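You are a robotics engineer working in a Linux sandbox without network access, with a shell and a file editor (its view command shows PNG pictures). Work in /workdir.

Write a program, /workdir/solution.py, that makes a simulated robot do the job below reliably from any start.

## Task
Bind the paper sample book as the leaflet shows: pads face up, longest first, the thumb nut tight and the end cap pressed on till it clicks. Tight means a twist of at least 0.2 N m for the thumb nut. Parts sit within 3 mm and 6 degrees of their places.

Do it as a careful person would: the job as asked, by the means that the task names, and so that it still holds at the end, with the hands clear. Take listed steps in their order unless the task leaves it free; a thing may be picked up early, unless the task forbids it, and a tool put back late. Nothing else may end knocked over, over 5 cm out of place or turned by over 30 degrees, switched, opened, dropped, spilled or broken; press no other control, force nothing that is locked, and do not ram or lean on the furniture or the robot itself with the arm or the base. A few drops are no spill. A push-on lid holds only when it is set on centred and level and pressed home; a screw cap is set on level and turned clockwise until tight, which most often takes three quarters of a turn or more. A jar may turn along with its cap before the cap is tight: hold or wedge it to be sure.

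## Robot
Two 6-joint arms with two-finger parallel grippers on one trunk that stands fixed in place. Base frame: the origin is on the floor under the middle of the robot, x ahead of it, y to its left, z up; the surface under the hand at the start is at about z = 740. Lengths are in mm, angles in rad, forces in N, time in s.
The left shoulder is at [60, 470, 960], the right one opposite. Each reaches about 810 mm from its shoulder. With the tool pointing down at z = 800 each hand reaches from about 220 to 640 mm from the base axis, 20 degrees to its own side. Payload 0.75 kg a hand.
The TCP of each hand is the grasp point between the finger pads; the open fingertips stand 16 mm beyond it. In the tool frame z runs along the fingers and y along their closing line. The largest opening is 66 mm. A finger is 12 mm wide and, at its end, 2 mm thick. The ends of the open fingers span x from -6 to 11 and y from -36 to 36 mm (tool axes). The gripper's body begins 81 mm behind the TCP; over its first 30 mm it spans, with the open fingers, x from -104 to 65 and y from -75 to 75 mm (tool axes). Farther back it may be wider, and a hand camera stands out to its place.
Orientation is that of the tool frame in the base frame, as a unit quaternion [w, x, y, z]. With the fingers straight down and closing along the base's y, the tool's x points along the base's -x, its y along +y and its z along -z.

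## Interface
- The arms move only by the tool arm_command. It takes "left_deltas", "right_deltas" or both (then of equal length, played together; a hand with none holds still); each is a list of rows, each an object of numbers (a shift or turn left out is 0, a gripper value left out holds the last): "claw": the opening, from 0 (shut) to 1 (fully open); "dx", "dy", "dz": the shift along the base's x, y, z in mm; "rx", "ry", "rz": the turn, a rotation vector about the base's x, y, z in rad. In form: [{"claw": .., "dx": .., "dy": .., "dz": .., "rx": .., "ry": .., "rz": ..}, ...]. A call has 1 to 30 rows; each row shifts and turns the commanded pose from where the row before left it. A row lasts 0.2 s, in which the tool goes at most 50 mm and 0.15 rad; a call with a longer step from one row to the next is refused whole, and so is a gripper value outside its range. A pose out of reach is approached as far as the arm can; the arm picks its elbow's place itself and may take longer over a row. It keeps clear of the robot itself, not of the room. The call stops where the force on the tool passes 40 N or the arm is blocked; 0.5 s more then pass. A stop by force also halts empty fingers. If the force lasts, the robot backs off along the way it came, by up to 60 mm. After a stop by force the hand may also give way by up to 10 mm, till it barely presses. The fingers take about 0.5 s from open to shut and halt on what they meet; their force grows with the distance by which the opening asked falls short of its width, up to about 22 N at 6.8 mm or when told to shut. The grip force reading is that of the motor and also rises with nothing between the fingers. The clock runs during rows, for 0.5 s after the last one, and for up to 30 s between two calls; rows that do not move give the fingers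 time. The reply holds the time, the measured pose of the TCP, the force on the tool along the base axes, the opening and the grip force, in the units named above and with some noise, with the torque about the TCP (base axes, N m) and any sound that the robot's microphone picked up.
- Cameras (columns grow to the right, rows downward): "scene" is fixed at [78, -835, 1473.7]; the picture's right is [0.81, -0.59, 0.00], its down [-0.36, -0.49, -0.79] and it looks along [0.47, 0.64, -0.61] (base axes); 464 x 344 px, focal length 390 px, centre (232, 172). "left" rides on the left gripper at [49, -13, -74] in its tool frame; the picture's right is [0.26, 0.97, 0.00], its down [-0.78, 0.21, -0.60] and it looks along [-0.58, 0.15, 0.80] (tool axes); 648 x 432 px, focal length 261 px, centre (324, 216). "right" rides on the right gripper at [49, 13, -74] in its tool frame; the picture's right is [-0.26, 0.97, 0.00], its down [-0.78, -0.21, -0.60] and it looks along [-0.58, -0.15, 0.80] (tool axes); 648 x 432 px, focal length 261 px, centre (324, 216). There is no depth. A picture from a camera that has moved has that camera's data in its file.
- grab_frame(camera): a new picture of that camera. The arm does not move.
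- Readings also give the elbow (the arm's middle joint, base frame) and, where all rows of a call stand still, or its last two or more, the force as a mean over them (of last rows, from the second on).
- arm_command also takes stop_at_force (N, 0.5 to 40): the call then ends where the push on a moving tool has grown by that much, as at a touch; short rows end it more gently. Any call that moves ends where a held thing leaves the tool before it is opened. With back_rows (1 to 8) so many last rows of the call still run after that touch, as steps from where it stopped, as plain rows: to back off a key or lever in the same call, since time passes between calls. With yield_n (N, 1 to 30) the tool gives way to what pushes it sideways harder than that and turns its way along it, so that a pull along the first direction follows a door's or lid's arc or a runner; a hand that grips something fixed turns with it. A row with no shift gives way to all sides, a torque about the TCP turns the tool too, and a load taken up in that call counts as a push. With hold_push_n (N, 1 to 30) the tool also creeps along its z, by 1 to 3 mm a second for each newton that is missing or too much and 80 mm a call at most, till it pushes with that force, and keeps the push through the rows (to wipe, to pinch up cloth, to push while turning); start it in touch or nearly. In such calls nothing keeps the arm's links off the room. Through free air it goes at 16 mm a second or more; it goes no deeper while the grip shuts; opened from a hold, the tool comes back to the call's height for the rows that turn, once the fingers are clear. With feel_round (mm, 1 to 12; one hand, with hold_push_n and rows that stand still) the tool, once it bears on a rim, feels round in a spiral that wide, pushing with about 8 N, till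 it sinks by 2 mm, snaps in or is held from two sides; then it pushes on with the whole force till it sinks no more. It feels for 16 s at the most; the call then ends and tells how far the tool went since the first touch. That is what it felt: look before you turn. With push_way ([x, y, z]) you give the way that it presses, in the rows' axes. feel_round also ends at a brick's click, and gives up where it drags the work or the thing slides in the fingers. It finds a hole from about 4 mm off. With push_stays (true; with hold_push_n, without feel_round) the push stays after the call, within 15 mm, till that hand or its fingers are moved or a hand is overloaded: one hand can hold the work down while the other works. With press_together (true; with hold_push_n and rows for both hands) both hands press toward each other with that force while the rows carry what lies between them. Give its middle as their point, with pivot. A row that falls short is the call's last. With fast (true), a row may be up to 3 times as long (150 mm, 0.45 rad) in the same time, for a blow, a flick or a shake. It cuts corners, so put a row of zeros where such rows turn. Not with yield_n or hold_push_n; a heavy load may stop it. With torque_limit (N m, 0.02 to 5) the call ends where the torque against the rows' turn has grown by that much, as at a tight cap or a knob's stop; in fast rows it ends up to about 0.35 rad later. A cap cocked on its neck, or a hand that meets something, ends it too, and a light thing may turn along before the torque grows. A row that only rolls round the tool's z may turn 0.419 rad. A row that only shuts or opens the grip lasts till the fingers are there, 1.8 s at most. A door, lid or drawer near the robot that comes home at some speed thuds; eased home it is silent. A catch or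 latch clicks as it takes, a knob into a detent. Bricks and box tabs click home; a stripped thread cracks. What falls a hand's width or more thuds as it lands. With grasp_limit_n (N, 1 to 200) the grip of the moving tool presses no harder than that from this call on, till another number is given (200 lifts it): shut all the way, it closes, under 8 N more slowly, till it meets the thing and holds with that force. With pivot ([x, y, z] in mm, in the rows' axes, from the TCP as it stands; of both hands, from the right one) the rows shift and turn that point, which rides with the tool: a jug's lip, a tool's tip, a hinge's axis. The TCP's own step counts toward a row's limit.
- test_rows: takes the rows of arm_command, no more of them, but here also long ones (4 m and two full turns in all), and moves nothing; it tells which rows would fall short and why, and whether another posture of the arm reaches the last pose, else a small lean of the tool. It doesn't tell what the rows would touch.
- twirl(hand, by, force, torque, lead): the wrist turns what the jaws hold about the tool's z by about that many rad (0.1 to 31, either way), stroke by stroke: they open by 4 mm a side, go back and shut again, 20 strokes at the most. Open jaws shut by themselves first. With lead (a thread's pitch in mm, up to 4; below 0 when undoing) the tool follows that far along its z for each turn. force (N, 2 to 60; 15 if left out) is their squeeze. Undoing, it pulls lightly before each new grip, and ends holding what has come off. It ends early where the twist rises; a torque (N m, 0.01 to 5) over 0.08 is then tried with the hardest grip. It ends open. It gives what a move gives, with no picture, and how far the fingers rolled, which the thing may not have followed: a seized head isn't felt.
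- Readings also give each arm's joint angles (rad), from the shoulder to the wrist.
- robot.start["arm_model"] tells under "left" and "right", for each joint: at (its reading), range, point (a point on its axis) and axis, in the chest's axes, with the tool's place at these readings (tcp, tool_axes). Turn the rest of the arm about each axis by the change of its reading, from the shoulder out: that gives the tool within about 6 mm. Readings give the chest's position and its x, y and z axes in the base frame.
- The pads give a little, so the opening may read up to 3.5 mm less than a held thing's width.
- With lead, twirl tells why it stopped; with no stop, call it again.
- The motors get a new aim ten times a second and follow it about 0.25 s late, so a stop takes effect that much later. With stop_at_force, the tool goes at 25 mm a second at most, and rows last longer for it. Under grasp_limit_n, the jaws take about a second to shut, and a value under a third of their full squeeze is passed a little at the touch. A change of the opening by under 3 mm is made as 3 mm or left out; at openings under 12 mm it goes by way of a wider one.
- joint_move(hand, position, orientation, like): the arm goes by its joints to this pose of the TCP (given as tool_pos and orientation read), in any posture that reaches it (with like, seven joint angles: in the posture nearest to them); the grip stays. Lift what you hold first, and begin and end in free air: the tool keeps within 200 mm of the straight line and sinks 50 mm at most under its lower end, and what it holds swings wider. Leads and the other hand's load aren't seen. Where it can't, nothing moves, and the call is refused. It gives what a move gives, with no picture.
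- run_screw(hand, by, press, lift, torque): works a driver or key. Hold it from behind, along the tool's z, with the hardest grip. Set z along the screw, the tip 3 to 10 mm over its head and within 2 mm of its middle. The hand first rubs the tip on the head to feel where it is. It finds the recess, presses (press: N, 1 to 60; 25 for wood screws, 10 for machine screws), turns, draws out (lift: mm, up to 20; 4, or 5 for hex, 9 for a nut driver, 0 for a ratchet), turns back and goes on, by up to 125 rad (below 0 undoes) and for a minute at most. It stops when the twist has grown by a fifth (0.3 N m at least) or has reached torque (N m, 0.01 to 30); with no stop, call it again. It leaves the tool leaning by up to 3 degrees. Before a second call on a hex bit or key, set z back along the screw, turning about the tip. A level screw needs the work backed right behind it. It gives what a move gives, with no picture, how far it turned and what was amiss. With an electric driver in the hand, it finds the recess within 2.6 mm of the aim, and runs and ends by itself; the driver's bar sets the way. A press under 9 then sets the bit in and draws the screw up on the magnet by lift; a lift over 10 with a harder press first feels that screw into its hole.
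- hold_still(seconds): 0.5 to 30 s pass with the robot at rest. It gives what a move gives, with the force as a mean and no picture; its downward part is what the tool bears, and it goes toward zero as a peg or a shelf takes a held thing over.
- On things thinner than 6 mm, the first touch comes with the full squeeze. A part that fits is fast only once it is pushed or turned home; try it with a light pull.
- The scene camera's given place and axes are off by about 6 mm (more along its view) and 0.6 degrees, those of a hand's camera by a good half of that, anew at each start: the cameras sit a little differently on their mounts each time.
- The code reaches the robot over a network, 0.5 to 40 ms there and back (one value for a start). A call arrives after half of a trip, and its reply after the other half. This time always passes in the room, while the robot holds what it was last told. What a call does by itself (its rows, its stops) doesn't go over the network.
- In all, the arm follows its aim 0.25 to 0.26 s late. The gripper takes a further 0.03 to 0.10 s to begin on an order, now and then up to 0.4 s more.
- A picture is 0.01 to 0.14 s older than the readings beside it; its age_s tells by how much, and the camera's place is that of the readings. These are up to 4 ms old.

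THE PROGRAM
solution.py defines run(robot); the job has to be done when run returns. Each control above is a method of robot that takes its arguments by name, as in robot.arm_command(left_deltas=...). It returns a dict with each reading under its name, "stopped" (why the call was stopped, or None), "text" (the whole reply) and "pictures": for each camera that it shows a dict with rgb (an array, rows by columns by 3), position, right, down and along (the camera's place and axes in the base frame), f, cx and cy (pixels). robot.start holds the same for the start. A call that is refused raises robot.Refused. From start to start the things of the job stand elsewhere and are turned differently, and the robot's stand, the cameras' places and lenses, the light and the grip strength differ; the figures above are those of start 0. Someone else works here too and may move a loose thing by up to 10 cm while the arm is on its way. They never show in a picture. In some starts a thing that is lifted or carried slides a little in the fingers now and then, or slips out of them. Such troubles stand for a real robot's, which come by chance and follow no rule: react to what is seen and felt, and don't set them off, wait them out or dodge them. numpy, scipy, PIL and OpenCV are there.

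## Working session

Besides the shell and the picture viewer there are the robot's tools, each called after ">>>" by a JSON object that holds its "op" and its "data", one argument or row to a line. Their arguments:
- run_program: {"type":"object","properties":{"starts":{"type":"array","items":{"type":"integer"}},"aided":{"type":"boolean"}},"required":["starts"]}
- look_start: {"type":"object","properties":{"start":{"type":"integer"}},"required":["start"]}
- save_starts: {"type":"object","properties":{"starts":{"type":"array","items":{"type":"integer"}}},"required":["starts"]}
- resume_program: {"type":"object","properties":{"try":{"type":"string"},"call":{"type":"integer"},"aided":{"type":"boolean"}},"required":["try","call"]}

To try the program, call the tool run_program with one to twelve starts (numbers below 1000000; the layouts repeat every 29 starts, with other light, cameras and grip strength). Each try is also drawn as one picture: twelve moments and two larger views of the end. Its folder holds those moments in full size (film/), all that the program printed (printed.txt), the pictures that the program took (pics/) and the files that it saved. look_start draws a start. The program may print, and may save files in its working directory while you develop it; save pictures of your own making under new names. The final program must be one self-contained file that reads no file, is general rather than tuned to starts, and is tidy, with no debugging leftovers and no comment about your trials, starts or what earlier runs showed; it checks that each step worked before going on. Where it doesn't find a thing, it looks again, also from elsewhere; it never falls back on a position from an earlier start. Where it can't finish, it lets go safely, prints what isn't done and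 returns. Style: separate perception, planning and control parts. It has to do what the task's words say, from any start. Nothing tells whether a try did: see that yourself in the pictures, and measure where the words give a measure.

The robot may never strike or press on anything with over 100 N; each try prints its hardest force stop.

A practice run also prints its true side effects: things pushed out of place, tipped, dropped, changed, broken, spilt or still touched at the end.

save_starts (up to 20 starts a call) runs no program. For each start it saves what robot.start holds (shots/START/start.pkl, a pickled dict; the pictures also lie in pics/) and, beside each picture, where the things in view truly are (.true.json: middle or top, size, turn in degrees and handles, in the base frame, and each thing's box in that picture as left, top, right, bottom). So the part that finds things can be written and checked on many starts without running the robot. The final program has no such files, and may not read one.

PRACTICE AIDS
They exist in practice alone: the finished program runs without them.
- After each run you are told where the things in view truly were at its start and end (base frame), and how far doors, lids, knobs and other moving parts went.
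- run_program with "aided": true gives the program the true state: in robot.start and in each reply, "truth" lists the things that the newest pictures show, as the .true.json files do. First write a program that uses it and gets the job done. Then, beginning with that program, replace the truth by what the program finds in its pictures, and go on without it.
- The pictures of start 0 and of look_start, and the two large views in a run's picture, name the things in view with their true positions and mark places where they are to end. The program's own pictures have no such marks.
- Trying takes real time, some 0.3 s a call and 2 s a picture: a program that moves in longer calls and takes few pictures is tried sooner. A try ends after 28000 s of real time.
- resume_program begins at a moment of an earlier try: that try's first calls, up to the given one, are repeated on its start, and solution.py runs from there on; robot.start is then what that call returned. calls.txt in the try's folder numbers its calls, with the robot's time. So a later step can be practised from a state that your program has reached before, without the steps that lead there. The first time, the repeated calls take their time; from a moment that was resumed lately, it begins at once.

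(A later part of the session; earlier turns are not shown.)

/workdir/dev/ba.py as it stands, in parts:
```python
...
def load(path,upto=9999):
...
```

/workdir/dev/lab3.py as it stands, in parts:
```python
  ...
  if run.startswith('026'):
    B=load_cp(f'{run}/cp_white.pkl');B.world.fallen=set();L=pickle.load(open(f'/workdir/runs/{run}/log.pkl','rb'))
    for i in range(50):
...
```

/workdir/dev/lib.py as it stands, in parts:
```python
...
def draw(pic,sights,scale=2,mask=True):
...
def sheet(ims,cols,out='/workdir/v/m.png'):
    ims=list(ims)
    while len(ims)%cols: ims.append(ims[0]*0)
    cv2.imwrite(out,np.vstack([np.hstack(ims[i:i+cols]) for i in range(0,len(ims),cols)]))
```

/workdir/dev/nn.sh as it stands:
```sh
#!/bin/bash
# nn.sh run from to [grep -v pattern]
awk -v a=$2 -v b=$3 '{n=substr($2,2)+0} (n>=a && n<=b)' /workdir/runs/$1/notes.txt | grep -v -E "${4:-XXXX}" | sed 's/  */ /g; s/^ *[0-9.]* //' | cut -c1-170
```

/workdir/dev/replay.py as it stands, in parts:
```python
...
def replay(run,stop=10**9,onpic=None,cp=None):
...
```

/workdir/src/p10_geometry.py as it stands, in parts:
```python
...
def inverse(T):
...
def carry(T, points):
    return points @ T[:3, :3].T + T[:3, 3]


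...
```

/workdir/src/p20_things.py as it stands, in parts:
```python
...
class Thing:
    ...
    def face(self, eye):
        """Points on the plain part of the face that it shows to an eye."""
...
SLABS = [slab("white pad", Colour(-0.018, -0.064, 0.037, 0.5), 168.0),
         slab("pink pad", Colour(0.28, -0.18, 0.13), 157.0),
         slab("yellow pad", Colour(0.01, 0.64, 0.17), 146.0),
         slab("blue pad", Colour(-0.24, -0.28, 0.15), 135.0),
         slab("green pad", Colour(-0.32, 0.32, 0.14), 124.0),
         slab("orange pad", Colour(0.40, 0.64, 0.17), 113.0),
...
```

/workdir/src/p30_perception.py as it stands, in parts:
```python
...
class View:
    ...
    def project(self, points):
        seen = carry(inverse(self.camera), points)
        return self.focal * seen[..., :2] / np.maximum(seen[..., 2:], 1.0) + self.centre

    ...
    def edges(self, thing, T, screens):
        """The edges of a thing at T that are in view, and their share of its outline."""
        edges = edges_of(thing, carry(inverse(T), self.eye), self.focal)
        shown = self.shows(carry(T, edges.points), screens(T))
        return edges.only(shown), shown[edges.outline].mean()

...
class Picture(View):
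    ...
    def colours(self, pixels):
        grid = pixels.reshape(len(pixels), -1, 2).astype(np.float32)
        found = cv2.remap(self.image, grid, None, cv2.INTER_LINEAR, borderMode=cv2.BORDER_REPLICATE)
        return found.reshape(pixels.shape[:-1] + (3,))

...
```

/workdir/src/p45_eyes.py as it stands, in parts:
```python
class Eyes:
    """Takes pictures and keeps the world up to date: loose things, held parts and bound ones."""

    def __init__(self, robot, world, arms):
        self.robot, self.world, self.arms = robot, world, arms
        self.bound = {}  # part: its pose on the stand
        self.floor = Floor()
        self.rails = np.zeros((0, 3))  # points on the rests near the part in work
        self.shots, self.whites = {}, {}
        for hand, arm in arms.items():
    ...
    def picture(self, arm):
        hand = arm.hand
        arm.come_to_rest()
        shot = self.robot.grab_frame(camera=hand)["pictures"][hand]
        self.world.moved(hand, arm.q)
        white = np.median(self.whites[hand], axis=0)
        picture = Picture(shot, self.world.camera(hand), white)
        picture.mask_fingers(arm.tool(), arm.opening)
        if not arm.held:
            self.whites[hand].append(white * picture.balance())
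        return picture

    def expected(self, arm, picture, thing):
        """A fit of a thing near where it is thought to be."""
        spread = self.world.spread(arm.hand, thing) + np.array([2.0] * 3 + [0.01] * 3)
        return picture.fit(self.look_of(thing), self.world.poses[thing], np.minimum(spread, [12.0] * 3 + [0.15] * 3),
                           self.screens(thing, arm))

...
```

>>> {"op": "run_program", "data": {
  "starts": [28,57,86,39,30,31,33,34,36,38,41,47],
  "aided": true
}}

```text
start 28: the program ran to its end; ended at 967 s after 735 calls; force stops 1, the hardest at 40 N; side effects: none; picture: runs/030_start28/film.png
truly, at the start (base frame, mm): sample book stand middle [439.0, -171.0, 797.0], turned 170.0 degrees; white sample pad middle [502.0, 59.0, 755.0], turned -108.0 degrees; pink sample pad middle [676.0, -358.0, 755.0], turned -101.0 degrees; yellow sample pad middle [508.0, -338.0, 755.0], turned -95.0 degrees; blue sample pad middle [582.0, 28.0, 755.0], turned -113.0 degrees; green sample pad middle [423.0, 89.0, 755.0], turned -108.0 degrees; orange sample pad middle [592.0, -348.0, 755.0], turned -101.0 degrees; purple sample pad middle [385.0, 295.0, 755.0], turned -107.0 degrees; cream sample pad middle [393.0, -507.0, 755.0], turned -104.0 degrees; red sample pad middle [546.0, 239.0, 755.0], turned -106.0 degrees; cover board middle [465.0, 267.0, 754.0], turned -106.0 degrees; clamp plate middle [321.0, -334.0, 743.0], turned 91.0 degrees; thumb nut middle [581.0, -128.0, 747.0], turned -96.0 degrees; end cap middle [416.0, -88.0, 748.0], turned 98.0 degrees; slat rest middle [592.0, -348.0, 746.0], turned -97.0 degrees; slat rest middle [476.0, -525.0, 746.0], turned -102.0 degrees
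truly, at the end (base frame, mm): sample book stand middle [369.0, -177.0, 797.0], turned 158.0 degrees; white sample pad middle [369.0, -177.0, 757.0], turned 158.0 degrees; pink sample pad middle [375.0, -179.0, 764.0], turned 158.0 degrees; yellow sample pad middle [379.0, -181.0, 771.0], turned 158.0 degrees; blue sample pad middle [385.0, -183.0, 778.0], turned 158.0 degrees; green sample pad middle [389.0, -184.0, 785.0], turned 157.0 degrees; orange sample pad middle [394.0, -187.0, 792.0], turned 157.0 degrees; purple sample pad middle [399.0, -190.0, 799.0], turned 158.0 degrees; cream sample pad middle [405.0, -191.0, 806.0], turned 158.0 degrees; red sample pad middle [410.0, -194.0, 813.0], turned 158.0 degrees; cover board middle [414.0, -195.0, 819.0], turned 158.0 degrees; clamp plate middle [420.0, -198.0, 825.0], turned 158.0 degrees; thumb nut middle [433.0, -204.0, 835.0], turned -143.0 degrees; slat rest middle [476.0, -525.0, 746.0], turned -102.0 degrees; slat rest middle [465.0, 267.0, 746.0], turned -109.0 degrees; slat rest middle [592.0, -348.0, 746.0], turned -97.0 degrees
The book is bound.
cpu 56

start 57: the program ran to its end; ended at 1068 s after 788 calls; force stops 0; side effects: none; picture: runs/030_start57/film.png
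truly, at the start (base frame, mm): sample book stand middle [439.0, -171.0, 797.0], turned 170.0 degrees; white sample pad middle [502.0, 59.0, 755.0], turned -108.0 degrees; pink sample pad middle [676.0, -358.0, 755.0], turned -101.0 degrees; yellow sample pad middle [508.0, -338.0, 755.0], turned -95.0 degrees; blue sample pad middle [582.0, 28.0, 755.0], turned -113.0 degrees; green sample pad middle [423.0, 89.0, 755.0], turned -108.0 degrees; orange sample pad middle [592.0, -348.0, 755.0], turned -101.0 degrees; purple sample pad middle [385.0, 295.0, 755.0], turned -107.0 degrees; cream sample pad middle [393.0, -507.0, 755.0], turned -104.0 degrees; red sample pad middle [546.0, 239.0, 755.0], turned -106.0 degrees; cover board middle [465.0, 267.0, 754.0], turned -106.0 degrees; clamp plate middle [321.0, -334.0, 743.0], turned 91.0 degrees; thumb nut middle [581.0, -128.0, 747.0], turned -96.0 degrees; end cap middle [416.0, -88.0, 748.0], turned 98.0 degrees; slat rest middle [502.0, 59.0, 746.0], turned -111.0 degrees; slat rest middle [465.0, 267.0, 746.0], turned -109.0 degrees
truly, at the end (base frame, mm): sample book stand middle [367.0, -171.0, 797.0], turned 163.0 degrees; white sample pad middle [368.0, -170.0, 757.0], turned 162.0 degrees; pink sample pad middle [373.0, -172.0, 764.0], turned 162.0 degrees; yellow sample pad middle [378.0, -172.0, 771.0], turned 161.0 degrees; blue sample pad middle [383.0, -176.0, 778.0], turned 163.0 degrees; green sample pad middle [388.0, -178.0, 785.0], turned 164.0 degrees; orange sample pad middle [394.0, -179.0, 792.0], turned 163.0 degrees; purple sample pad middle [399.0, -181.0, 799.0], turned 162.0 degrees; cream sample pad middle [404.0, -183.0, 806.0], turned 162.0 degrees; red sample pad middle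 [409.0, -184.0, 813.0], turned 162.0 degrees; cover board middle [414.0, -185.0, 819.0], turned 163.0 degrees; clamp plate middle [421.0, -187.0, 825.0], turned -18.0 degrees; thumb nut middle [434.0, -192.0, 835.0], turned -24.0 degrees; end cap middle [434.0, -192.0, 853.0], turned 149.0 degrees; slat rest middle [475.0, -525.0, 746.0], turned -102.0 degrees; slat rest middle [465.0, 267.0, 746.0], turned -109.0 degrees
The book is bound.
cpu 93

start 86: the program ran to its end; ended at 983 s after 735 calls; force stops 0; side effects: none; picture: runs/030_start86/film.png
truly, at the start (base frame, mm): sample book stand middle [439.0, -171.0, 797.0], turned 170.0 degrees; white sample pad middle [502.0, 59.0, 755.0], turned -108.0 degrees; pink sample pad middle [676.0, -358.0, 755.0], turned -101.0 degrees; yellow sample pad middle [508.0, -338.0, 755.0], turned -95.0 degrees; blue sample pad middle [582.0, 28.0, 755.0], turned -113.0 degrees; green sample pad middle [423.0, 89.0, 755.0], turned -108.0 degrees; orange sample pad middle [592.0, -348.0, 755.0], turned -101.0 degrees; purple sample pad middle [385.0, 295.0, 755.0], turned -107.0 degrees; cream sample pad middle [393.0, -507.0, 755.0], turned -104.0 degrees; red sample pad middle [546.0, 239.0, 755.0], turned -106.0 degrees; cover board middle [465.0, 267.0, 754.0], turned -106.0 degrees; clamp plate middle [321.0, -334.0, 743.0], turned 91.0 degrees; thumb nut middle [581.0, -128.0, 747.0], turned -96.0 degrees; end cap middle [416.0, -88.0, 748.0], turned 98.0 degrees; slat rest middle [502.0, 59.0, 746.0], turned -111.0 degrees; slat rest middle [465.0, 267.0, 746.0], turned -109.0 degrees
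truly, at the end (base frame, mm): sample book stand middle [368.0, -171.0, 797.0], turned 161.0 degrees; white sample pad middle [368.0, -170.0, 757.0], turned 161.0 degrees; pink sample pad middle [373.0, -173.0, 764.0], turned 161.0 degrees; yellow sample pad middle [379.0, -175.0, 771.0], turned 161.0 degrees; blue sample pad middle [384.0, -177.0, 778.0], turned 161.0 degrees; green sample pad middle [389.0, -178.0, 785.0], turned 161.0 degrees; orange sample pad middle [395.0, -180.0, 792.0], turned 161.0 degrees; purple sample pad middle [399.0, -182.0, 799.0], turned 161.0 degrees; cream sample pad middle [404.0, -184.0, 806.0], turned 161.0 degrees; red sample pad middle [409.0, -185.0, 813.0], turned 161.0 degrees; cover board middle [414.0, -187.0, 819.0], turned 161.0 degrees; clamp plate middle [421.0, -189.0, 825.0], turned -19.0 degrees; slat rest middle [476.0, -525.0, 746.0], turned -102.0 degrees; slat rest middle [592.0, -348.0, 746.0], turned -97.0 degrees; green quoin middle [555.0, 740.0, 750.0], turned -95.0 degrees
The book is bound.
cpu 58

start 39: the program ran to its end; ended at 912 s after 697 calls; force stops 1, the hardest at 40 N; side effects: none; picture: runs/030_start39/film.png
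truly, at the start (base frame, mm): sample book stand middle [350.0, -144.0, 797.0], turned -96.0 degrees; white sample pad middle [476.0, 30.0, 755.0], turned -96.0 degrees; pink sample pad middle [604.0, -354.0, 755.0], turned -99.0 degrees; yellow sample pad middle [435.0, -338.0, 755.0], turned -93.0 degrees; blue sample pad middle [560.0, 17.0, 755.0], turned -101.0 degrees; green sample pad middle [392.0, 44.0, 755.0], turned -96.0 degrees; orange sample pad middle [519.0, -346.0, 755.0], turned -99.0 degrees; purple sample pad middle [526.0, 204.0, 755.0], turned -93.0 degrees; cream sample pad middle [490.0, -540.0, 755.0], turned -112.0 degrees; red sample pad middle [695.0, 191.0, 755.0], turned -92.0 degrees; cover board middle [610.0, 198.0, 754.0], turned -92.0 degrees; clamp plate middle [572.0, -175.0, 743.0], turned -113.0 degrees; thumb nut middle [628.0, -86.0, 747.0], turned 166.0 degrees; end cap middle [570.0, -80.0, 748.0], turned 113.0 degrees; slat rest middle [476.0, 30.0, 746.0], turned -99.0 degrees; slat rest middle [519.0, -346.0, 746.0], turned -95.0 degrees
truly, at the end (base frame, mm): sample book stand middle [338.0, -104.0, 797.0], turned -108.0 degrees; white sample pad middle [337.0, -103.0, 757.0], turned -109.0 degrees; pink sample pad middle [339.0, -98.0, 764.0], turned -109.0 degrees; yellow sample pad middle [340.0, -92.0, 771.0], turned -109.0 degrees; blue sample pad middle [342.0, -87.0, 778.0], turned -109.0 degrees; green sample pad middle [343.0, -82.0, 785.0], turned -111.0 degrees; orange sample pad middle [347.0, -77.0, 792.0], turned -108.0 degrees; purple sample pad middle [348.0, -73.0, 799.0], turned -108.0 degrees; cream sample pad middle [350.0, -66.0, 806.0], turned -108.0 degrees; red sample pad middle [352.0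, -62.0, 813.0], turned -108.0 degrees; cover board middle [353.0, -57.0, 819.0], turned -108.0 degrees; clamp plate middle [355.0, -50.0, 825.0], turned -109.0 degrees; thumb nut middle [360.0, -37.0, 835.0], turned 76.0 degrees; end cap middle [360.0, -37.0, 853.0], turned 6.0 degrees; slat rest middle [519.0, -346.0, 746.0], turned -95.0 degrees; slat rest middle [570.0, -569.0, 746.0], turned -110.0 degrees
The book is bound.
cpu 60

start 30: the program ran to its end; ended at 1011 s after 769 calls; force stops 0; side effects: none; picture: runs/030_start30/film.png
truly, at the start (base frame, mm): sample book stand middle [456.0, -201.0, 797.0], turned 174.0 degrees; white sample pad middle [521.0, 17.0, 755.0], turned -79.0 degrees; pink sample pad middle [662.0, -407.0, 755.0], turned -94.0 degrees; yellow sample pad middle [492.0, -407.0, 755.0], turned -88.0 degrees; blue sample pad middle [605.0, 28.0, 755.0], turned -84.0 degrees; green sample pad middle [437.0, 5.0, 755.0], turned -79.0 degrees; orange sample pad middle [577.0, -407.0, 755.0], turned -94.0 degrees; purple sample pad middle [388.0, 202.0, 755.0], turned -74.0 degrees; cream sample pad middle [458.0, -584.0, 755.0], turned -111.0 degrees; red sample pad middle [553.0, 243.0, 755.0], turned -73.0 degrees; cover board middle [470.0, 223.0, 754.0], turned -73.0 degrees; clamp plate middle [386.0, -427.0, 743.0], turned -142.0 degrees; thumb nut middle [645.0, 172.0, 747.0], turned 82.0 degrees; slat rest middle [521.0, 17.0, 746.0], turned -82.0 degrees; slat rest middle [470.0, 223.0, 746.0], turned -76.0 degrees; slat rest middle [577.0, -407.0, 746.0], turned -90.0 degrees
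truly, at the end (base frame, mm): sample book stand middle [396.0, -224.0, 797.0], turned -179.0 degrees; white sample pad middle [396.0, -225.0, 757.0], turned -178.0 degrees; pink sample pad middle [401.0, -224.0, 764.0], turned -178.0 degrees; yellow sample pad middle [407.0, -224.0, 771.0], turned -178.0 degrees; blue sample pad middle [412.0, -223.0, 778.0], turned -178.0 degrees; green sample pad middle [419.0, -223.0, 785.0], turned -180.0 degrees; orange sample pad middle [424.0, -224.0, 792.0], turned -178.0 degrees; purple sample pad middle [429.0, -223.0, 799.0], turned -178.0 degrees; cream sample pad middle [435.0, -223.0, 806.0], turned -178.0 degrees; red sample pad middle [440.0, -223.0, 813.0], turned -179.0 degrees; cover board middle [445.0, -223.0, 819.0], turned -178.0 degrees; clamp plate middle [453.0, -222.0, 825.0], turned 2.0 degrees; thumb nut middle [466.0, -222.0, 835.0], turned 46.0 degrees; end cap middle [466.0, -222.0, 853.0], turned -171.0 degrees; slat rest middle [540.0, -612.0, 746.0], turned -109.0 degrees; slat rest middle [577.0, -407.0, 746.0], turned -90.0 degrees
The book is bound.
cpu 61

start 31: the program ran to its end; ended at 1021 s after 793 calls; force stops 0; side effects: none; picture: runs/030_start31/film.png
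truly, at the start (base frame, mm): sample book stand middle [467.0, -72.0, 797.0], turned 4.0 degrees; white sample pad middle [518.0, 105.0, 755.0], turned -105.0 degrees; pink sample pad middle [670.0, -286.0, 755.0], turned -82.0 degrees; yellow sample pad middle [504.0, -321.0, 755.0], turned -76.0 degrees; blue sample pad middle [599.0, 78.0, 755.0], turned -110.0 degrees; green sample pad middle [437.0, 132.0, 755.0], turned -105.0 degrees; orange sample pad middle [587.0, -303.0, 755.0], turned -82.0 degrees; purple sample pad middle [421.0, 320.0, 755.0], turned -58.0 degrees; cream sample pad middle [415.0, -487.0, 755.0], turned -98.0 degrees; red sample pad middle [569.0, 405.0, 755.0], turned -57.0 degrees; cover board middle [495.0, 362.0, 754.0], turned -57.0 degrees; clamp plate middle [662.0, -504.0, 743.0], turned -97.0 degrees; thumb nut middle [585.0, -204.0, 747.0], turned 29.0 degrees; end cap middle [598.0, -156.0, 748.0], turned -93.0 degrees; slat rest middle [518.0, 105.0, 746.0], turned -108.0 degrees
truly, at the end (base frame, mm): sample book stand middle [465.0, -74.0, 797.0], turned 5.0 degrees; white sample pad middle [465.0, -74.0, 757.0], turned 6.0 degrees; pink sample pad middle [459.0, -73.0, 764.0], turned 7.0 degrees; yellow sample pad middle [453.0, -76.0, 771.0], turned 6.0 degrees; blue sample pad middle [448.0, -76.0, 778.0], turned 6.0 degrees; green sample pad middle [442.0, -77.0, 785.0], turned 5.0 degrees; orange sample pad middle [437.0, -77.0, 792.0], turned 5.0 degrees; purple sample pad middle [432.0, -77.0, 799.0], turned 6.0 degrees; cream sample pad middle [427.0, -78.0, 806.0], turned 5.0 degrees; red sample pad middle [422.0, -79.0, 813.0], turned 5.0 degrees; cover board middle [415.0, -79.0, 819.0], turned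 5.0 degrees; clamp plate middle [408.0, -79.0, 825.0], turned 5.0 degrees; thumb nut middle [395.0, -81.0, 835.0], turned 172.0 degrees; slat rest middle [500.0, -496.0, 746.0], turned -96.0 degrees; slat rest middle [495.0, 362.0, 746.0], turned -60.0 degrees; slat rest middle [587.0, -303.0, 746.0], turned -78.0 degrees
The book is bound.
cpu 63

start 33: the program ran to its end; ended at 398 s after 312 calls; force stops 0; side effects: none; picture: runs/030_start33/film.png
truly, at the start (base frame, mm): sample book stand middle [434.0, -246.0, 797.0], turned 173.0 degrees; white sample pad middle [473.0, 44.0, 755.0], turned -116.0 degrees; pink sample pad middle [671.0, -423.0, 755.0], turned -93.0 degrees; yellow sample pad middle [501.0, -426.0, 755.0], turned -87.0 degrees; blue sample pad middle [548.0, 3.0, 755.0], turned -121.0 degrees; green sample pad middle [399.0, 85.0, 755.0], turned -116.0 degrees; orange sample pad middle [586.0, -425.0, 755.0], turned -93.0 degrees; purple sample pad middle [391.0, 224.0, 755.0], turned -89.0 degrees; cream sample pad middle [449.0, -596.0, 755.0], turned -105.0 degrees; red sample pad middle [561.0, 220.0, 755.0], turned -88.0 degrees; cover board middle [476.0, 222.0, 754.0], turned -88.0 degrees; clamp plate middle [323.0, -481.0, 743.0], turned -46.0 degrees; thumb nut middle [624.0, -147.0, 747.0], turned -17.0 degrees; end cap middle [584.0, -210.0, 748.0], turned 112.0 degrees; slat rest middle [473.0, 44.0, 746.0], turned -119.0 degrees; slat rest middle [476.0, 222.0, 746.0], turned -91.0 degrees
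truly, at the end (base frame, mm): sample book stand middle [434.0, -246.0, 797.0], turned 173.0 degrees; white sample pad middle [473.0, 44.0, 755.0], turned -116.0 degrees; pink sample pad middle [671.0, -423.0, 755.0], turned -93.0 degrees; yellow sample pad middle [501.0, -426.0, 755.0], turned -87.0 degrees; blue sample pad middle [548.0, 3.0, 755.0], turned -121.0 degrees; green sample pad middle [399.0, 85.0, 755.0], turned -116.0 degrees; orange sample pad middle [586.0, -425.0, 755.0], turned -93.0 degrees; purple sample pad middle [391.0, 224.0, 755.0], turned -89.0 degrees; cream sample pad middle [449.0, -596.0, 755.0], turned -105.0 degrees; red sample pad middle [561.0, 220.0, 755.0], turned -88.0 degrees; cover board middle [476.0, 222.0, 754.0], turned -88.0 degrees; clamp plate middle [323.0, -481.0, 743.0], turned -46.0 degrees; thumb nut middle [624.0, -147.0, 747.0], turned -17.0 degrees; end cap middle [584.0, -210.0, 748.0], turned 112.0 degrees; slat rest middle [532.0, -615.0, 746.0], turned -103.0 degrees; slat rest middle [586.0, -425.0, 746.0], turned -89.0 degrees
Stopped, because the white pad would not go on. Not done: white pad, pink pad, yellow pad, blue pad, green pad, orange pad, purple pad, cream pad, red pad, cover board, clamp plate, thumb nut, end cap.
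cpu 62

start 34: the program ran to its end; ended at 424 s after 348 calls; force stops 0; side effects: none; picture: runs/030_start34/film.png
truly, at the start (base frame, mm): sample book stand middle [420.0, -56.0, 797.0], turned 18.0 degrees; white sample pad middle [572.0, 114.0, 755.0], turned -91.0 degrees; pink sample pad middle [660.0, -265.0, 755.0], turned -102.0 degrees; yellow sample pad middle [492.0, -241.0, 755.0], turned -96.0 degrees; blue sample pad middle [657.0, 108.0, 755.0], turned -96.0 degrees; green sample pad middle [488.0, 120.0, 755.0], turned -91.0 degrees; orange sample pad middle [576.0, -253.0, 755.0], turned -102.0 degrees; purple sample pad middle [486.0, 259.0, 755.0], turned -88.0 degrees; cream sample pad middle [602.0, -459.0, 755.0], turned -97.0 degrees; red sample pad middle [656.0, 259.0, 755.0], turned -87.0 degrees; cover board middle [571.0, 259.0, 754.0], turned -87.0 degrees; clamp plate middle [768.0, -468.0, 755.0], turned 30.0 degrees; thumb nut middle [393.0, 55.0, 747.0], turned -43.0 degrees; end cap middle [661.0, -66.0, 748.0], turned -118.0 degrees; green quoin middle [555.0, 790.0, 750.0], turned -95.0 degrees; red quoin middle [551.0, 870.0, 750.0], turned -85.0 degrees
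truly, at the end (base frame, mm): sample book stand middle [420.0, -56.0, 797.0], turned 18.0 degrees; white sample pad middle [552.0, 114.0, 755.0], turned -92.0 degrees; pink sample pad middle [660.0, -265.0, 755.0], turned -102.0 degrees; yellow sample pad middle [492.0, -241.0, 755.0], turned -96.0 degrees; blue sample pad middle [657.0, 108.0, 755.0], turned -96.0 degrees; green sample pad middle [488.0, 120.0, 755.0], turned -91.0 degrees; orange sample pad middle [576.0, -253.0, 755.0], turned -102.0 degrees; purple sample pad middle [486.0, 259.0, 755.0], turned -88.0 degrees; cream sample pad middle [602.0, -459.0, 755.0], turned -97.0 degrees; red sample pad middle [656.0, 259.0, 755.0], turned -87.0 degrees; cover board middle [571.0, 259.0, 754.0], turned -87.0 degrees; clamp plate middle [768.0, -468.0, 755.0], turned 30.0 degrees; thumb nut middle [393.0, 55.0, 747.0], turned -43.0 degrees; end cap middle [661.0, -66.0, 748.0], turned -118.0 degrees
solution.py:516: RuntimeWarning: Mean of empty slice.
  return edges.only(shown), shown[edges.outline].mean()
  ret = ret.dtype.type(ret / rcount)
Stopped, because the white pad would not go on. Not done: white pad, pink pad, yellow pad, blue pad, green pad, orange pad, purple pad, cream pad, red pad, cover board, clamp plate, thumb nut, end cap.
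cpu 63

start 36: the program ran to its end; ended at 1603 s after 1297 calls; force stops 0; side effects: none; picture: runs/030_start36/film.png
truly, at the start (base frame, mm): sample book stand middle [483.0, -128.0, 797.0], turned -92.0 degrees; white sample pad middle [544.0, 98.0, 755.0], turned -73.0 degrees; pink sample pad middle [583.0, -330.0, 755.0], turned -99.0 degrees; yellow sample pad middle [413.0, -317.0, 755.0], turned -93.0 degrees; blue sample pad middle [627.0, 118.0, 755.0], turned -78.0 degrees; green sample pad middle [462.0, 78.0, 755.0], turned -73.0 degrees; orange sample pad middle [498.0, -323.0, 755.0], turned -99.0 degrees; purple sample pad middle [367.0, 282.0, 755.0], turned -98.0 degrees; cream sample pad middle [452.0, -482.0, 755.0], turned -94.0 degrees; red sample pad middle [534.0, 251.0, 755.0], turned -97.0 degrees; cover board middle [451.0, 267.0, 754.0], turned -97.0 degrees; clamp plate middle [553.0, -638.0, 743.0], turned 160.0 degrees; thumb nut middle [595.0, -183.0, 747.0], turned 69.0 degrees; slat rest middle [544.0, 98.0, 746.0], turned -76.0 degrees; slat rest middle [451.0, 267.0, 746.0], turned -100.0 degrees; slat rest middle [498.0, -323.0, 746.0], turned -95.0 degrees
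truly, at the end (base frame, mm): sample book stand middle [450.0, -158.0, 797.0], turned -80.0 degrees; white sample pad middle [450.0, -158.0, 757.0], turned -79.0 degrees; pink sample pad middle [450.0, -153.0, 764.0], turned -79.0 degrees; yellow sample pad middle [449.0, -148.0, 771.0], turned -78.0 degrees; blue sample pad middle [448.0, -141.0, 778.0], turned -79.0 degrees; green sample pad middle [409.0, -126.0, 819.0], turned -129.0 degrees; orange sample pad middle [310.0, -216.0, 743.0], turned 60.0 degrees; purple sample pad middle [367.0, 282.0, 755.0], turned -98.0 degrees; cream sample pad middle [452.0, -482.0, 755.0], turned -94.0 degrees; red sample pad middle [534.0, 251.0, 755.0], turned -97.0 degrees; cover board middle [451.0, 267.0, 754.0], turned -97.0 degrees; clamp plate middle [553.0, -638.0, 743.0], turned 160.0 degrees; slat rest middle [537.0, -485.0, 746.0], turned -92.0 degrees; slat rest middle [498.0, -329.0, 746.0], turned -93.0 degrees; slat rest middle [451.0, 267.0, 746.0], turned -100.0 degrees; green quoin middle [555.0, 740.0, 750.0], turned -95.0 degrees
Stopped, because the orange pad would not go on. Not done: orange pad, purple pad, cream pad, red pad, cover board, clamp plate, thumb nut, end cap.
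cpu 274

start 38: the program ran to its end; ended at 1065 s after 800 calls; force stops 1, the hardest at 40 N; side effects: none; picture: runs/030_start38/film.png
truly, at the start (base frame, mm): sample book stand middle [439.0, -43.0, 797.0], turned 162.0 degrees; white sample pad middle [590.0, 162.0, 755.0], turned -87.0 degrees; pink sample pad middle [552.0, -212.0, 755.0], turned -68.0 degrees; yellow sample pad middle [398.0, -286.0, 755.0], turned -62.0 degrees; blue sample pad middle [675.0, 162.0, 755.0], turned -92.0 degrees; green sample pad middle [505.0, 161.0, 755.0], turned -87.0 degrees; orange sample pad middle [475.0, -249.0, 755.0], turned -68.0 degrees; purple sample pad middle [447.0, 341.0, 755.0], turned -74.0 degrees; cream sample pad middle [421.0, -447.0, 755.0], turned -98.0 degrees; red sample pad middle [612.0, 382.0, 755.0], turned -73.0 degrees; cover board middle [530.0, 362.0, 754.0], turned -73.0 degrees; clamp plate middle [667.0, -145.0, 743.0], turned 69.0 degrees; thumb nut middle [600.0, -44.0, 747.0], turned 24.0 degrees; end cap middle [595.0, 23.0, 748.0], turned -102.0 degrees; slat rest middle [475.0, -249.0, 746.0], turned -64.0 degrees; slat rest middle [506.0, -456.0, 746.0], turned -96.0 degrees
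truly, at the end (base frame, mm): sample book stand middle [396.0, -67.0, 797.0], turned 147.0 degrees; white sample pad middle [396.0, -67.0, 757.0], turned 147.0 degrees; pink sample pad middle [401.0, -70.0, 764.0], turned 147.0 degrees; yellow sample pad middle [405.0, -74.0, 771.0], turned 148.0 degrees; blue sample pad middle [410.0, -76.0, 778.0], turned 146.0 degrees; green sample pad middle [414.0, -79.0, 785.0], turned 147.0 degrees; orange sample pad middle [419.0, -83.0, 792.0], turned 147.0 degrees; purple sample pad middle [424.0, -86.0, 799.0], turned 148.0 degrees; cream sample pad middle [428.0, -88.0, 806.0], turned 147.0 degrees; red sample pad middle [432.0, -91.0, 813.0], turned 147.0 degrees; cover board middle [438.0, -94.0, 819.0], turned 147.0 degrees; clamp plate middle [443.0, -97.0, 825.0], turned -33.0 degrees; thumb nut middle [454.0, -106.0, 835.0], turned 80.0 degrees; end cap middle [454.0, -106.0, 853.0], turned -30.0 degrees; slat rest middle [504.0, -455.0, 746.0], turned -96.0 degrees; slat rest middle [530.0, 362.0, 746.0], turned -76.0 degrees
The book is bound.
cpu 59

start 41: the program ran to its end; ended at 611 s after 504 calls; force stops 0; side effects: none; picture: runs/030_start41/film.png
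truly, at the start (base frame, mm): sample book stand middle [393.0, -106.0, 797.0], turned 147.0 degrees; white sample pad middle [460.0, 87.0, 755.0], turned -77.0 degrees; pink sample pad middle [619.0, -344.0, 755.0], turned -111.0 degrees; yellow sample pad middle [457.0, -294.0, 755.0], turned -105.0 degrees; blue sample pad middle [544.0, 102.0, 755.0], turned -82.0 degrees; green sample pad middle [377.0, 73.0, 755.0], turned -77.0 degrees; orange sample pad middle [538.0, -319.0, 755.0], turned -111.0 degrees; purple sample pad middle [500.0, 268.0, 755.0], turned -62.0 degrees; cream sample pad middle [598.0, -549.0, 755.0], turned -76.0 degrees; red sample pad middle [654.0, 342.0, 755.0], turned -61.0 degrees; cover board middle [577.0, 305.0, 754.0], turned -61.0 degrees; clamp plate middle [779.0, -485.0, 753.0], turned -9.0 degrees; thumb nut middle [675.0, -130.0, 747.0], turned -30.0 degrees; end cap middle [350.0, -446.0, 748.0], turned 140.0 degrees; slat rest middle [460.0, 87.0, 746.0], turned -80.0 degrees; slat rest middle [538.0, -319.0, 746.0], turned -107.0 degrees
truly, at the end (base frame, mm): sample book stand middle [393.0, -106.0, 797.0], turned 147.0 degrees; white sample pad middle [393.0, -106.0, 757.0], turned 147.0 degrees; pink sample pad middle [398.0, -108.0, 764.0], turned 147.0 degrees; yellow sample pad middle [403.0, -112.0, 771.0], turned 147.0 degrees; blue sample pad middle [407.0, -116.0, 778.0], turned 147.0 degrees; green sample pad middle [411.0, -118.0, 785.0], turned 147.0 degrees; orange sample pad middle [417.0, -122.0, 792.0], turned 147.0 degrees; purple sample pad middle [420.0, -124.0, 799.0], turned 147.0 degrees; cream sample pad middle [426.0, -127.0, 806.0], turned 147.0 degrees; red sample pad middle [431.0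, -130.0, 813.0], turned 147.0 degrees; cover board middle [435.0, -133.0, 819.0], turned 147.0 degrees; clamp plate middle [781.0, -486.0, 753.0], turned -7.0 degrees; thumb nut middle [675.0, -130.0, 747.0], turned -30.0 degrees; end cap middle [350.0, -446.0, 748.0], turned 140.0 degrees; slat rest middle [538.0, -319.0, 746.0], turned -107.0 degrees; slat rest middle [577.0, 305.0, 746.0], turned -64.0 degrees
Stopped, because the clamp plate is out of reach. Not done: clamp plate, thumb nut, end cap.
cpu 56

start 47: the program ran to its end; ended at 948 s after 723 calls; force stops 0; side effects: none; picture: runs/030_start47/film.png
truly, at the start (base frame, mm): sample book stand middle [497.0, -19.0, 797.0], turned -84.0 degrees; white sample pad middle [574.0, 196.0, 755.0], turned -92.0 degrees; pink sample pad middle [669.0, -245.0, 755.0], turned -88.0 degrees; yellow sample pad middle [501.0, -264.0, 755.0], turned -82.0 degrees; blue sample pad middle [659.0, 188.0, 755.0], turned -97.0 degrees; green sample pad middle [490.0, 203.0, 755.0], turned -92.0 degrees; orange sample pad middle [585.0, -254.0, 755.0], turned -88.0 degrees; purple sample pad middle [478.0, 400.0, 755.0], turned -86.0 degrees; cream sample pad middle [455.0, -438.0, 755.0], turned -95.0 degrees; red sample pad middle [648.0, 406.0, 755.0], turned -85.0 degrees; cover board middle [563.0, 403.0, 754.0], turned -85.0 degrees; clamp plate middle [657.0, -400.0, 750.0], turned -137.0 degrees; thumb nut middle [295.0, -62.0, 747.0], turned 73.0 degrees; slat rest middle [585.0, -254.0, 746.0], turned -84.0 degrees; slat rest middle [540.0, -443.0, 746.0], turned -93.0 degrees; slat rest middle [574.0, 196.0, 746.0], turned -95.0 degrees
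truly, at the end (base frame, mm): sample book stand middle [465.0, 26.0, 797.0], turned -72.0 degrees; white sample pad middle [464.0, 27.0, 757.0], turned -71.0 degrees; pink sample pad middle [463.0, 31.0, 764.0], turned -71.0 degrees; yellow sample pad middle [462.0, 36.0, 771.0], turned -72.0 degrees; blue sample pad middle [460.0, 41.0, 778.0], turned -72.0 degrees; green sample pad middle [457.0, 46.0, 785.0], turned -72.0 degrees; orange sample pad middle [456.0, 52.0, 792.0], turned -72.0 degrees; purple sample pad middle [454.0, 58.0, 799.0], turned -71.0 degrees; cream sample pad middle [453.0, 63.0, 806.0], turned -71.0 degrees; red sample pad middle [451.0, 68.0, 813.0], turned -72.0 degrees; cover board middle [449.0, 72.0, 819.0], turned -72.0 degrees; clamp plate middle [447.0, 79.0, 825.0], turned 108.0 degrees; thumb nut middle [443.0, 92.0, 835.0], turned -22.0 degrees; end cap middle [443.0, 92.0, 853.0], turned 52.0 degrees; slat rest middle [540.0, -443.0, 746.0], turned -93.0 degrees; slat rest middle [579.0, 404.0, 746.0], turned -89.0 degrees
The book is bound.
cpu 57
```

```bash
cd /workdir/dev; python3 sm.py 030 | cut -c1-1200; ./nn.sh 030_start33 0 90 'turn \[' | grep -E 'white|^#[0-9]+ >' | head -60
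```

```text
030_start28 964.9 OK The book is bound. | cpu 56
     whi#66: stopped in row 1 (left hand): the force on the tool passed its limit at 40 N; whi#93:miss68; pin#151:miss68; gre#281:miss95; gre#281:feel_round; cov#490:miss95; cov#490:feel_round; cla#522:miss95; cla#522:feel_round; thu#538:drag_stand; thu#546:T stand[ 439. -173.  797.  168.    0.]->[ 377. -172.  797.  163.    0.]; thu#547:T stand[ 377. -172.  797.  163.    0.]->[ 370. -169.  797.  164.    0.]; end#728:miss95; end#728:feel_round
030_start30 1009.1 OK The book is bound. | cpu 61
     whi#67:T stand[ 456. -201.  797.  174.    0.]->[ 396. -223.  797. -178.    0.]; whi#85:sweep; whi#125:miss68; whi#128:miss68; whi#131:miss68; whi#134:miss68; whi#137:miss68; whi#140:miss68; whi#143:miss68; whi#146:miss68; whi#146:set_aside; whi#161:pick3; pin#189:pull; pin#228:miss68; blu#308:miss95; blu#308:feel_round; cre#452:miss95; cre#452:feel_round; cov#547:slid1mm7deg; cla#582:miss95; cla#582:feel_round
030_start31 1019.1 OK The book is bound. | cpu 63
     whi#92:miss95; whi#92:feel_round; pin#120:T orange[ 367. -257.  755.   91.    1.]->[ 365. -258.  744.   91.    0.]; pin#148:pull; pin#166:pick3; blu#227:pull; gre#334:miss95; gre#334:feel_round; pur#417:miss68; pur#420:miss68
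030_start33 395.5 BAD white[  -3.2 -292.6   -2.5]y71.0t0.0 pink[-251.1  146.8   -9.5]y94.0t0.0 yellow[-77.2 170.5 -16.5]y100.0t0.0 ... ecause the white pad would not go on. Not done: white pad, pink pad, yellow pad, blue pad, green pad, orange pad, purple pad, cream pad, red pad, cover board, clamp plate, thumb nut, end cap. | cpu 62
     whi#56:sweep; whi#73:sweep; whi#90:sweep; whi#107:sweep; whi#124:sweep; whi#141:sweep; whi#158:sweep; whi#175:sweep; whi#192:sweep; whi#209:sweep; whi#226:sweep; whi#243:sweep; whi#260:sweep; whi#277:sweep; whi#294:sweep
030_start34 421.9 BAD white[178.3 120.9  -2.5]y-110.0t0.0 pink[ 169.4 -272.9   -9.5]y-120.0t0.0 yellow[  22.5 -198.2  -16.5]y-114.0t0.0 ... ecause the white pad would not go on. Not done: white pad, pink pad, yellow pad, blue pad, green pad, orange pad, purple pad, cream pad, red pad, cover board, clamp plate, thumb nut, end cap. | cpu 63
     whi#63:gripF; whi#81:gripF; whi#93:pick3; whi#99:gripF; whi#111:pick4; whi#117:gripF; whi#129:pick5; whi#136:gripF; whi#148:pick6; whi#154:gripF; whi#167:pick7; whi#173:gripF; whi#186:pick8; whi#192:gripF; whi#205:pick9; whi#212:gripF; whi#224:pick10; whi#230:gripF; whi#242:pick11; whi#248:gripF; whi#260:pick12; whi#266:gripF; whi#278:pick13; whi#284:gripF; whi#299:pick14; whi#306:gripF; whi#318:pick15; whi#325:gripF; whi#337:pick16; whi#343:gripF
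030_start36 1599.8 BAD green[-16.4 -34.8  33.5]y-49.0t20.0 orange[  60.5 -147.9  -49.5]y140.0t0.0 purple[-414.5   -5.3  -44.5]y-18.0t0.0 ... Stopped, because the orange pad would not go on. Not done: orange pad, purple pad, cream pad, red pad, cover board, clamp plate, thumb nut, end cap. | cpu 274
     whi#50:drag_stand; whi#59:T stand[ 482. -129.  797.  -92.    0.]->[ 459. -149.  797.  -85.    0.]; whi#96:gripF; whi#105:pick3; yel#173: stopped in row 5 (right hand): the held thing left the tool; the commanded p; yel#173:recover; yel#192:slid1mm6deg; blu#226:slid0mm4deg; gre#301:slid0mm4deg; ora#331:miss95; ora#331:feel_round; ora#337:miss68; ora#352:check_seatF; ora#375:sweep; ora#392:sweep; ora#409:sweep; ora#416:aimF; ora#416:set_aside; ora#429:pick3; ora#446:sweep; ora#465:slid0mm8deg; ora#477:check_seatF; ora#492:sweep; ora#539:sweep; ora#583:pick4; ora#597:sweep; ora#614:sweep; ora#631:sweep; ora#638:aimF; ora#638:set_aside; ora#654:pick5; ora#671:sweep; ora#688:sweep; ora#705:sweep; ora#712:aimF; ora#712:set_aside; ora#715:slid0mm4deg; ora#728:pick6; ora#745:sweep; ora#755:slid0mm4deg
030_start38 1062.6 OK The book is bound. | cpu 59
     whi#51:drag_stand; whi#58:T stand[439. -43. 797. 162.   0.]->[420. -52. 797. 157.   0.]; whi#59:T stand[420. -52. 797. 157.   0.]->[398. -63. 797. 150.   0.]; whi#109:miss95; whi#109:feel_round; pin#149:miss68; blu#197:pull; blu#248:miss68; gre#298:miss95; gre#298:feel_round; ora#335:miss68; cre#417:miss95; cre#417:feel_round; red#467:miss95; red#467:feel_round; cov#512:miss95; cov#512:feel_round; cla#536:gripF; cla#557:gripF; cla#567:pull; cla#582:pick3
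030_start39 909.8 OK The book is bound. | cpu 60
     pin#103:miss68; ora#224:joint_move stopped (left hand): the force on the tool passed its limit at 40 N (the read; ora#224:T stand[ 350. -144.  797.  -96.    0.]->[ 344. -103.  797. -112.    0.]; cre#321:miss68; red#351:T cover[404. 334. 754.  90.   0.]->[403. 334. 745.  90.   0.]; red#356:pull; red#371:pull; cla#466:miss68; cla#469:slid3mm44deg; cla#469:miss68; cla#469:set_aside; cla#473:slid4mm45deg; cla#507:slid0mm5deg; cla#507:miss68; thu#559:miss95; thu#559:feel_round; thu#561:slid3mm0deg
030_start41 608.6 BAD clamp[-476.2  107.4  -72. ]y26.0t13.0 thumb[-179.4 -133.5  -88. ]y0t0.0 end[ -78.9  308.6 -105. ]y0t0.0 Stopped, because the clamp plate is out of reach. Not done: clamp plate, thumb nut, end cap. | cpu 56
     whi#86:miss95; whi#86:feel_round; red#417:sweep; cov#482:sweep
030_start47 946.1 OK The book is bound. | cpu 57
     whi#51:drag_stand; whi#61:T stand[497. -19. 797. -84.   0.]->[477.   8. 797. -78.   0.]; whi#62:T stand[477.   8. 797. -78.   0.]->[465.  21. 797. -74.   0.]; whi#95:miss68; pin#124:T orange[331.  73. 752. -90.   0.]->[331.  74. 745. -90.   0.]; pin#130:pull; pin#164:pick3; pin#180:miss95; pin#180:feel_round; yel#227:miss95; yel#227:feel_round; blu#239:pull; blu#276:miss68; red#441:T cover[563. 403. 754. -85.   0.]->[572. 404. 755. -86.   0.]; red#442: stopped in row 5 (left hand): the held thing left the tool; the commanded po; red#442:recover; red#457:T cover[572. 403. 754. -86.   0.]->[580. 404. 754. -86.   0.]; cov#500:miss95; cov#500:feel_round; end#716:miss95; end#716:feel_round
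030_start57 1066.3 OK The book is bound. | cpu 93
     whi#62:joint_move stopped (left hand): the held thing left the tool; the commanded pose is now ; whi#62:recover; whi#89:miss68; pin#137:slid1mm6deg; yel#166:miss95; yel#166:feel_round; blu#190:slid5mm2deg; gre#267:miss68; gre#270:miss68; gre#273:miss68; gre#276:miss68; gre#279:miss68; gre#282:miss68; gre#285:miss68; gre#288:miss68; gre#288:set_aside; gre#300:pick3; gre#318:miss68; ora#337: stopped in row 5 (right hand): the held thing left the tool; the commanded p; ora#337:recover; ora#363:miss68; red#492:miss68; cov#514:joint_move stopped (left hand): the held thing left the tool; the commanded pose is now ; cov#514:recover; cov#545:pick3; cla#593:miss68; thu#608:drag_stand; thu#617:T stand[ 439. -171.  797.  170.    0.]->[ 378. -170.  797.  164.    0.]; thu#618:T stand[ 378. -170.  797.  164.    0.]->[ 368. -166.  797.  165.    0.]
030_start86 981.4 OK The book is bound. | cpu 58
     pin#139:miss95; pin#139:feel_round; gre#275:miss68; gre#278:miss68; ora#315:miss68; ora#318:miss68; red#453:miss95; red#453:feel_round; cov#506:miss68; thu#552:drag_stand; thu#561:T stand[ 439. -171.  797.  169.    0.]->[ 380. -171.  797.  164.    0.]; thu#562:T stand[ 380. -171.  797.  164.    0.]->[ 370. -167.  797.  164.    0.]
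#0 > sweep [stand white pink yellow blue]
#7 < observe l white sh0.86 sc0.96 sp0.05 mk1.00 (508.9,115.3,752.0 y-114.0 s0.0)
#10 < observe l white sh0.71 sc0.97 sp0.03 mk1.00 (511.5,116.4,752.0 y-114.9 s0.0)
#47 checkpoint white
#47 > bind white
#47 > approach R white route[right c12.6 x78 lean23 turn-0 w48 (319.4,-61.0,740.0 y-30.0 s0.0)] True
#47 > inspect R white (470.8,41.5,767.1 y64.3 s22.9)
#56 > sweep [white] 0.00
#63 < observe l white sh0.85 sc0.99 sp0.05 mk1.00 (505.5,108.4,752.0 y-115.8 s0.0)
#64 > approach R white route[right c12.6 x78 lean23 turn-0 w48 (319.4,-61.0,740.0 y-30.0 s0.0)] True
#64 > inspect R white (472.8,37.5,767.1 y63.9 s22.9)
#73 > sweep [white] 0.00
#80 < observe l white sh0.84 sc1.00 sp0.05 mk1.00 (506.7,108.3,752.0 y-116.0 s0.0)
#81 > approach R white route[right c12.6 x78 lean23 turn-0 w48 (319.4,-61.0,740.0 y-30.0 s0.0)] True
#81 > inspect R white (472.4,38.0,767.1 y64.0 s22.9)
#90 > sweep [white] 0.00
```

```bash
cd /workdir/dev; cat > t0.py <<'E'
from replay import *
ims=[]
def go(run,cp,a,b,th):
    def on(i,B,arm,p):
        if a<=i<=b:
            s=B.eyes.expected(arm,p,th) if th in B.world.poses else None
            T=s.pose if s else B.world.poses[th]
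            f=carry(T,th.face(carry(inverse(T),p.eye)));c=p.colours(p.project(f))+0.024
            print(i,arm.hand,s and np.array([s.share,s.score,s.spill,s.marks,s.matched[s.edges.outline].mean()]),'col',np.log(c[:,0]/c[:,1]).mean().round(3),np.log(c[:,1]/c[:,2]).mean().round(3),c.mean().round(2),np.median(B.eyes.whites[arm.hand],axis=0));ims.append(draw(p,[s],1))
    B=replay(run,b+1,on,cp);print({h:np.array(w).round(0).tolist() for h,w in B.eyes.whites.items()})
go('030_start33','white',48,56,SLABS[0])
go('030_start34','white',48,64,SLABS[0])
sheet(ims[:9],3)
E
python3 t0.py
```

```text
50 right [0.78 0.16 0.   1.   0.59] col 0.004 0.012 1.02 [254.86 254.83 254.61]
53 right [0.97 0.28 0.01 1.   0.83] col 0.0 -0.001 1.02 [254.86 254.83 254.61]
56 right [1.   0.25 0.02 1.   0.76] col -0.0 -0.001 1.02 [254.86 254.83 254.61]
{'left': [[191.0, 181.0, 165.0], [201.0, 190.0, 174.0], [195.0, 184.0, 169.0], [186.0, 175.0, 162.0], [187.0, 177.0, 162.0], [191.0, 181.0, 165.0]], 'right': [[255.0, 255.0, 255.0], [255.0, 255.0, 255.0], [255.0, 255.0, 254.0], [255.0, 255.0, 255.0], [255.0, 255.0, 255.0], [255.0, 255.0, 255.0], [255.0, 255.0, 255.0], [255.0, 255.0, 255.0], [255.0, 255.0, 254.0], [255.0, 255.0, 251.0], [255.0, 254.0, 244.0], [255.0, 255.0, 255.0], [255.0, 255.0, 255.0], [255.0, 255.0, 255.0]]}
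51 left [0.77 0.49 0.06 1.   0.99] col 0.027 -0.105 0.9 [167.89 178.   154.68]
54 left [1.   1.   0.03 1.   1.  ] col -0.016 -0.049 1.12 [167.89 178.   154.68]
57 left [0.76 0.48 0.06 1.   0.99] col 0.027 -0.105 0.96 [167.89 178.   154.68]Traceback (most recent call last):
  File "/workdir/dev/t0.py", line 12, in <module>
    go('030_start34','white',48,64,SLABS[0])
    ~~^^^^^^^^^^^^^^^^^^^^^^^^^^^^^^^^^^^^^^
  File "/workdir/dev/t0.py", line 10, in go
    B=replay(run,b+1,on,cp);print({h:np.array(w).round(0).tolist() for h,w in B.eyes.whites.items()})
  File "/workdir/dev/replay.py", line 31, in replay
    try: B.work()
         ~~~~~~^^
  File "/workdir/dev/replay.py", line 23, in <lambda>
    B.work=lambda:[B.bind(p) for p in PARTS if p not in B.eyes.bound]
                   ~~~~~~^^^
  File "/workdir/src/p70_task.py", line 496, in bind
    home = self.attempt(part)
  File "/workdir/src/p70_task.py", line 482, in attempt
    if route is None or not self.pick(arm, part, route.grasp):
                            ~~~~~~~~~^^^^^^^^^^^^^^^^^^^^^^^^
  File "/workdir/src/p70_task.py", line 237, in pick
    if self.eyes.measure_grip(arm, self.eyes.picture(arm)) or part.body.round:
                                   ~~~~~~~~~~~~~~~~~^^^^^
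  File "/workdir/dev/replay.py", line 29, in g
    p=f(arm,*a,**k);onpic(R.i,B,arm,p);return p
                    ~~~~~^^^^^^^^^^^^^
  File "/workdir/dev/t0.py", line 7, in on
    T=s.pose if s else B.world.poses[th]
                       ~~~~~~~~~~~~~^^^^
KeyError: Thing(name='white pad', solids=[<lib.Solid object at 0x7f926d7a1350>], holes=(0.0, 28.0), bore=3.45, emblem=Emblem(rows=array([[[[148.5, -16. ,   0. ],
         [148.5, -14. ,   0. ],
         [148.5, -12. ,   0. ],
         [148.5, -10. ,   0. ],
         [148.5,  -8. ,   0. ],
         [148.5,  -6. ,   0. ],
         [148.5,  -4. ,   0. ],
         [148.5,  -2. ,   0. ],
         [148.5,   0. ,   0. ],
         [148.5,   2. ,   0. ]],

        [[140. , -16. ,   0. ],
         [140. , -14. ,   0. ],
         [140. , -12. ,   0. ],
         [140. , -10. ,   0. ],
         [140. ,  -8. ,   0. ],
         [140. ,  -6. ,   0. ],
         [140. ,  -4. ,   0. ],
         [140. ,  -2. ,   0. ],
         [140. ,   0. ,   0. ],
         [140. ,   2. ,   0. ]],

        [[131.5, -16. ,   0. ],
         [131.5, -14. ,   0. ],
         [131.5, -12. ,   0. ],
         [131.5, -10. ,   0. ],
         [131.5,  -8. ,   0. ],
         [131.5,  -6. ,   0. ],
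         [131.5,  -4. ,   0. ],
         [131.5,  -2. ,   0. ],
         [131.5,   0. ,   0. ],
         [131.5,   2. ,   0. ]]],


       [[[148.5,  -2. ,   0. ],
         [148.5,   0. ,   0. ],
         [148.5,   2. ,   0. ],
         [148.5,   4. ,   0. ],
         [148.5,   6. ,   0. ],
         [148.5,   8. ,   0. ],
         [148.5,  10. ,   0. ],
         [148.5,  12. ,   0. ],
         [148.5,  14. ,   0. ],
         [148.5,  16. ,   0. ]],

        [[140. ,  -2. ,   0. ],
         [140. ,   0. ,   0. ],
         [140. ,   2. ,   0. ],
         [140. ,   4. ,   0. ],
         [140. ,   6. ,   0. ],
         [140. ,   8. ,   0. ],
         [140. ,  10. ,   0. ],
         [140. ,  12. ,   0. ],
         [140. ,  14. ,   0. ],
         [140. ,  16. ,   0. ]],

        [[131.5,  -2. ,   0. ],
         [131.5,   0. ,   0. ],
         [131.5,   2. ,   0. ],
         [131.5,   4. ,   0. ],
         [131.5,   6. ,   0. ],
         [131.5,   8. ,   0. ],
         [131.5,  10. ,   0. ],
         [131.5,  12. ,   0. ],
         [131.5,  14. ,   0. ],
         [131.5,  16. ,   0. ]]]]), least=0.026, on_top=True), blind=False)
```

View /workdir/v/m.png

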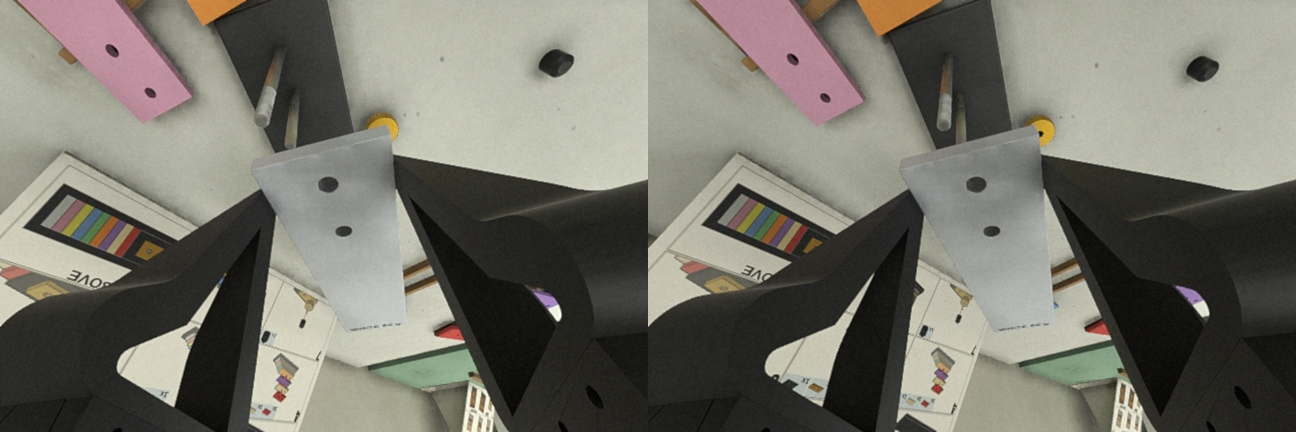

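```bash
cd /workdir/dev; cat > raw.py <<'E'
"""raw.py run:i,j,k ... -> sheet of raw pictures"""
import sys,pickle,cv2,numpy as np
ims=[]
for a in sys.argv[1:]:
    run,ids=a.split(':');L=pickle.load(open(f'/workdir/runs/{run}/log.pkl','rb'))
    for i in map(int,ids.split(',')):
        while L[i][0]!='grab_frame': i+=1
        im=L[i][2]['pictures'][L[i][1]['camera']]['rgb'][:,:,::-1].copy();cv2.putText(im,f'{run[-7:]} {i} {L[i][1]["camera"]}',(5,420),0,.6,(0,255,255),1);ims.append(im)
c=3 if len(ims)>4 else 2
while len(ims)%c: ims.append(ims[0]*0)
cv2.imwrite('/workdir/v/m.png',np.vstack([np.hstack(ims[i:i+c]) for i in range(0,len(ims),c)]))
E
python3 raw.py 030_start33:50,53,56 030_start34:51,54,63
```

```text
(no output)
```

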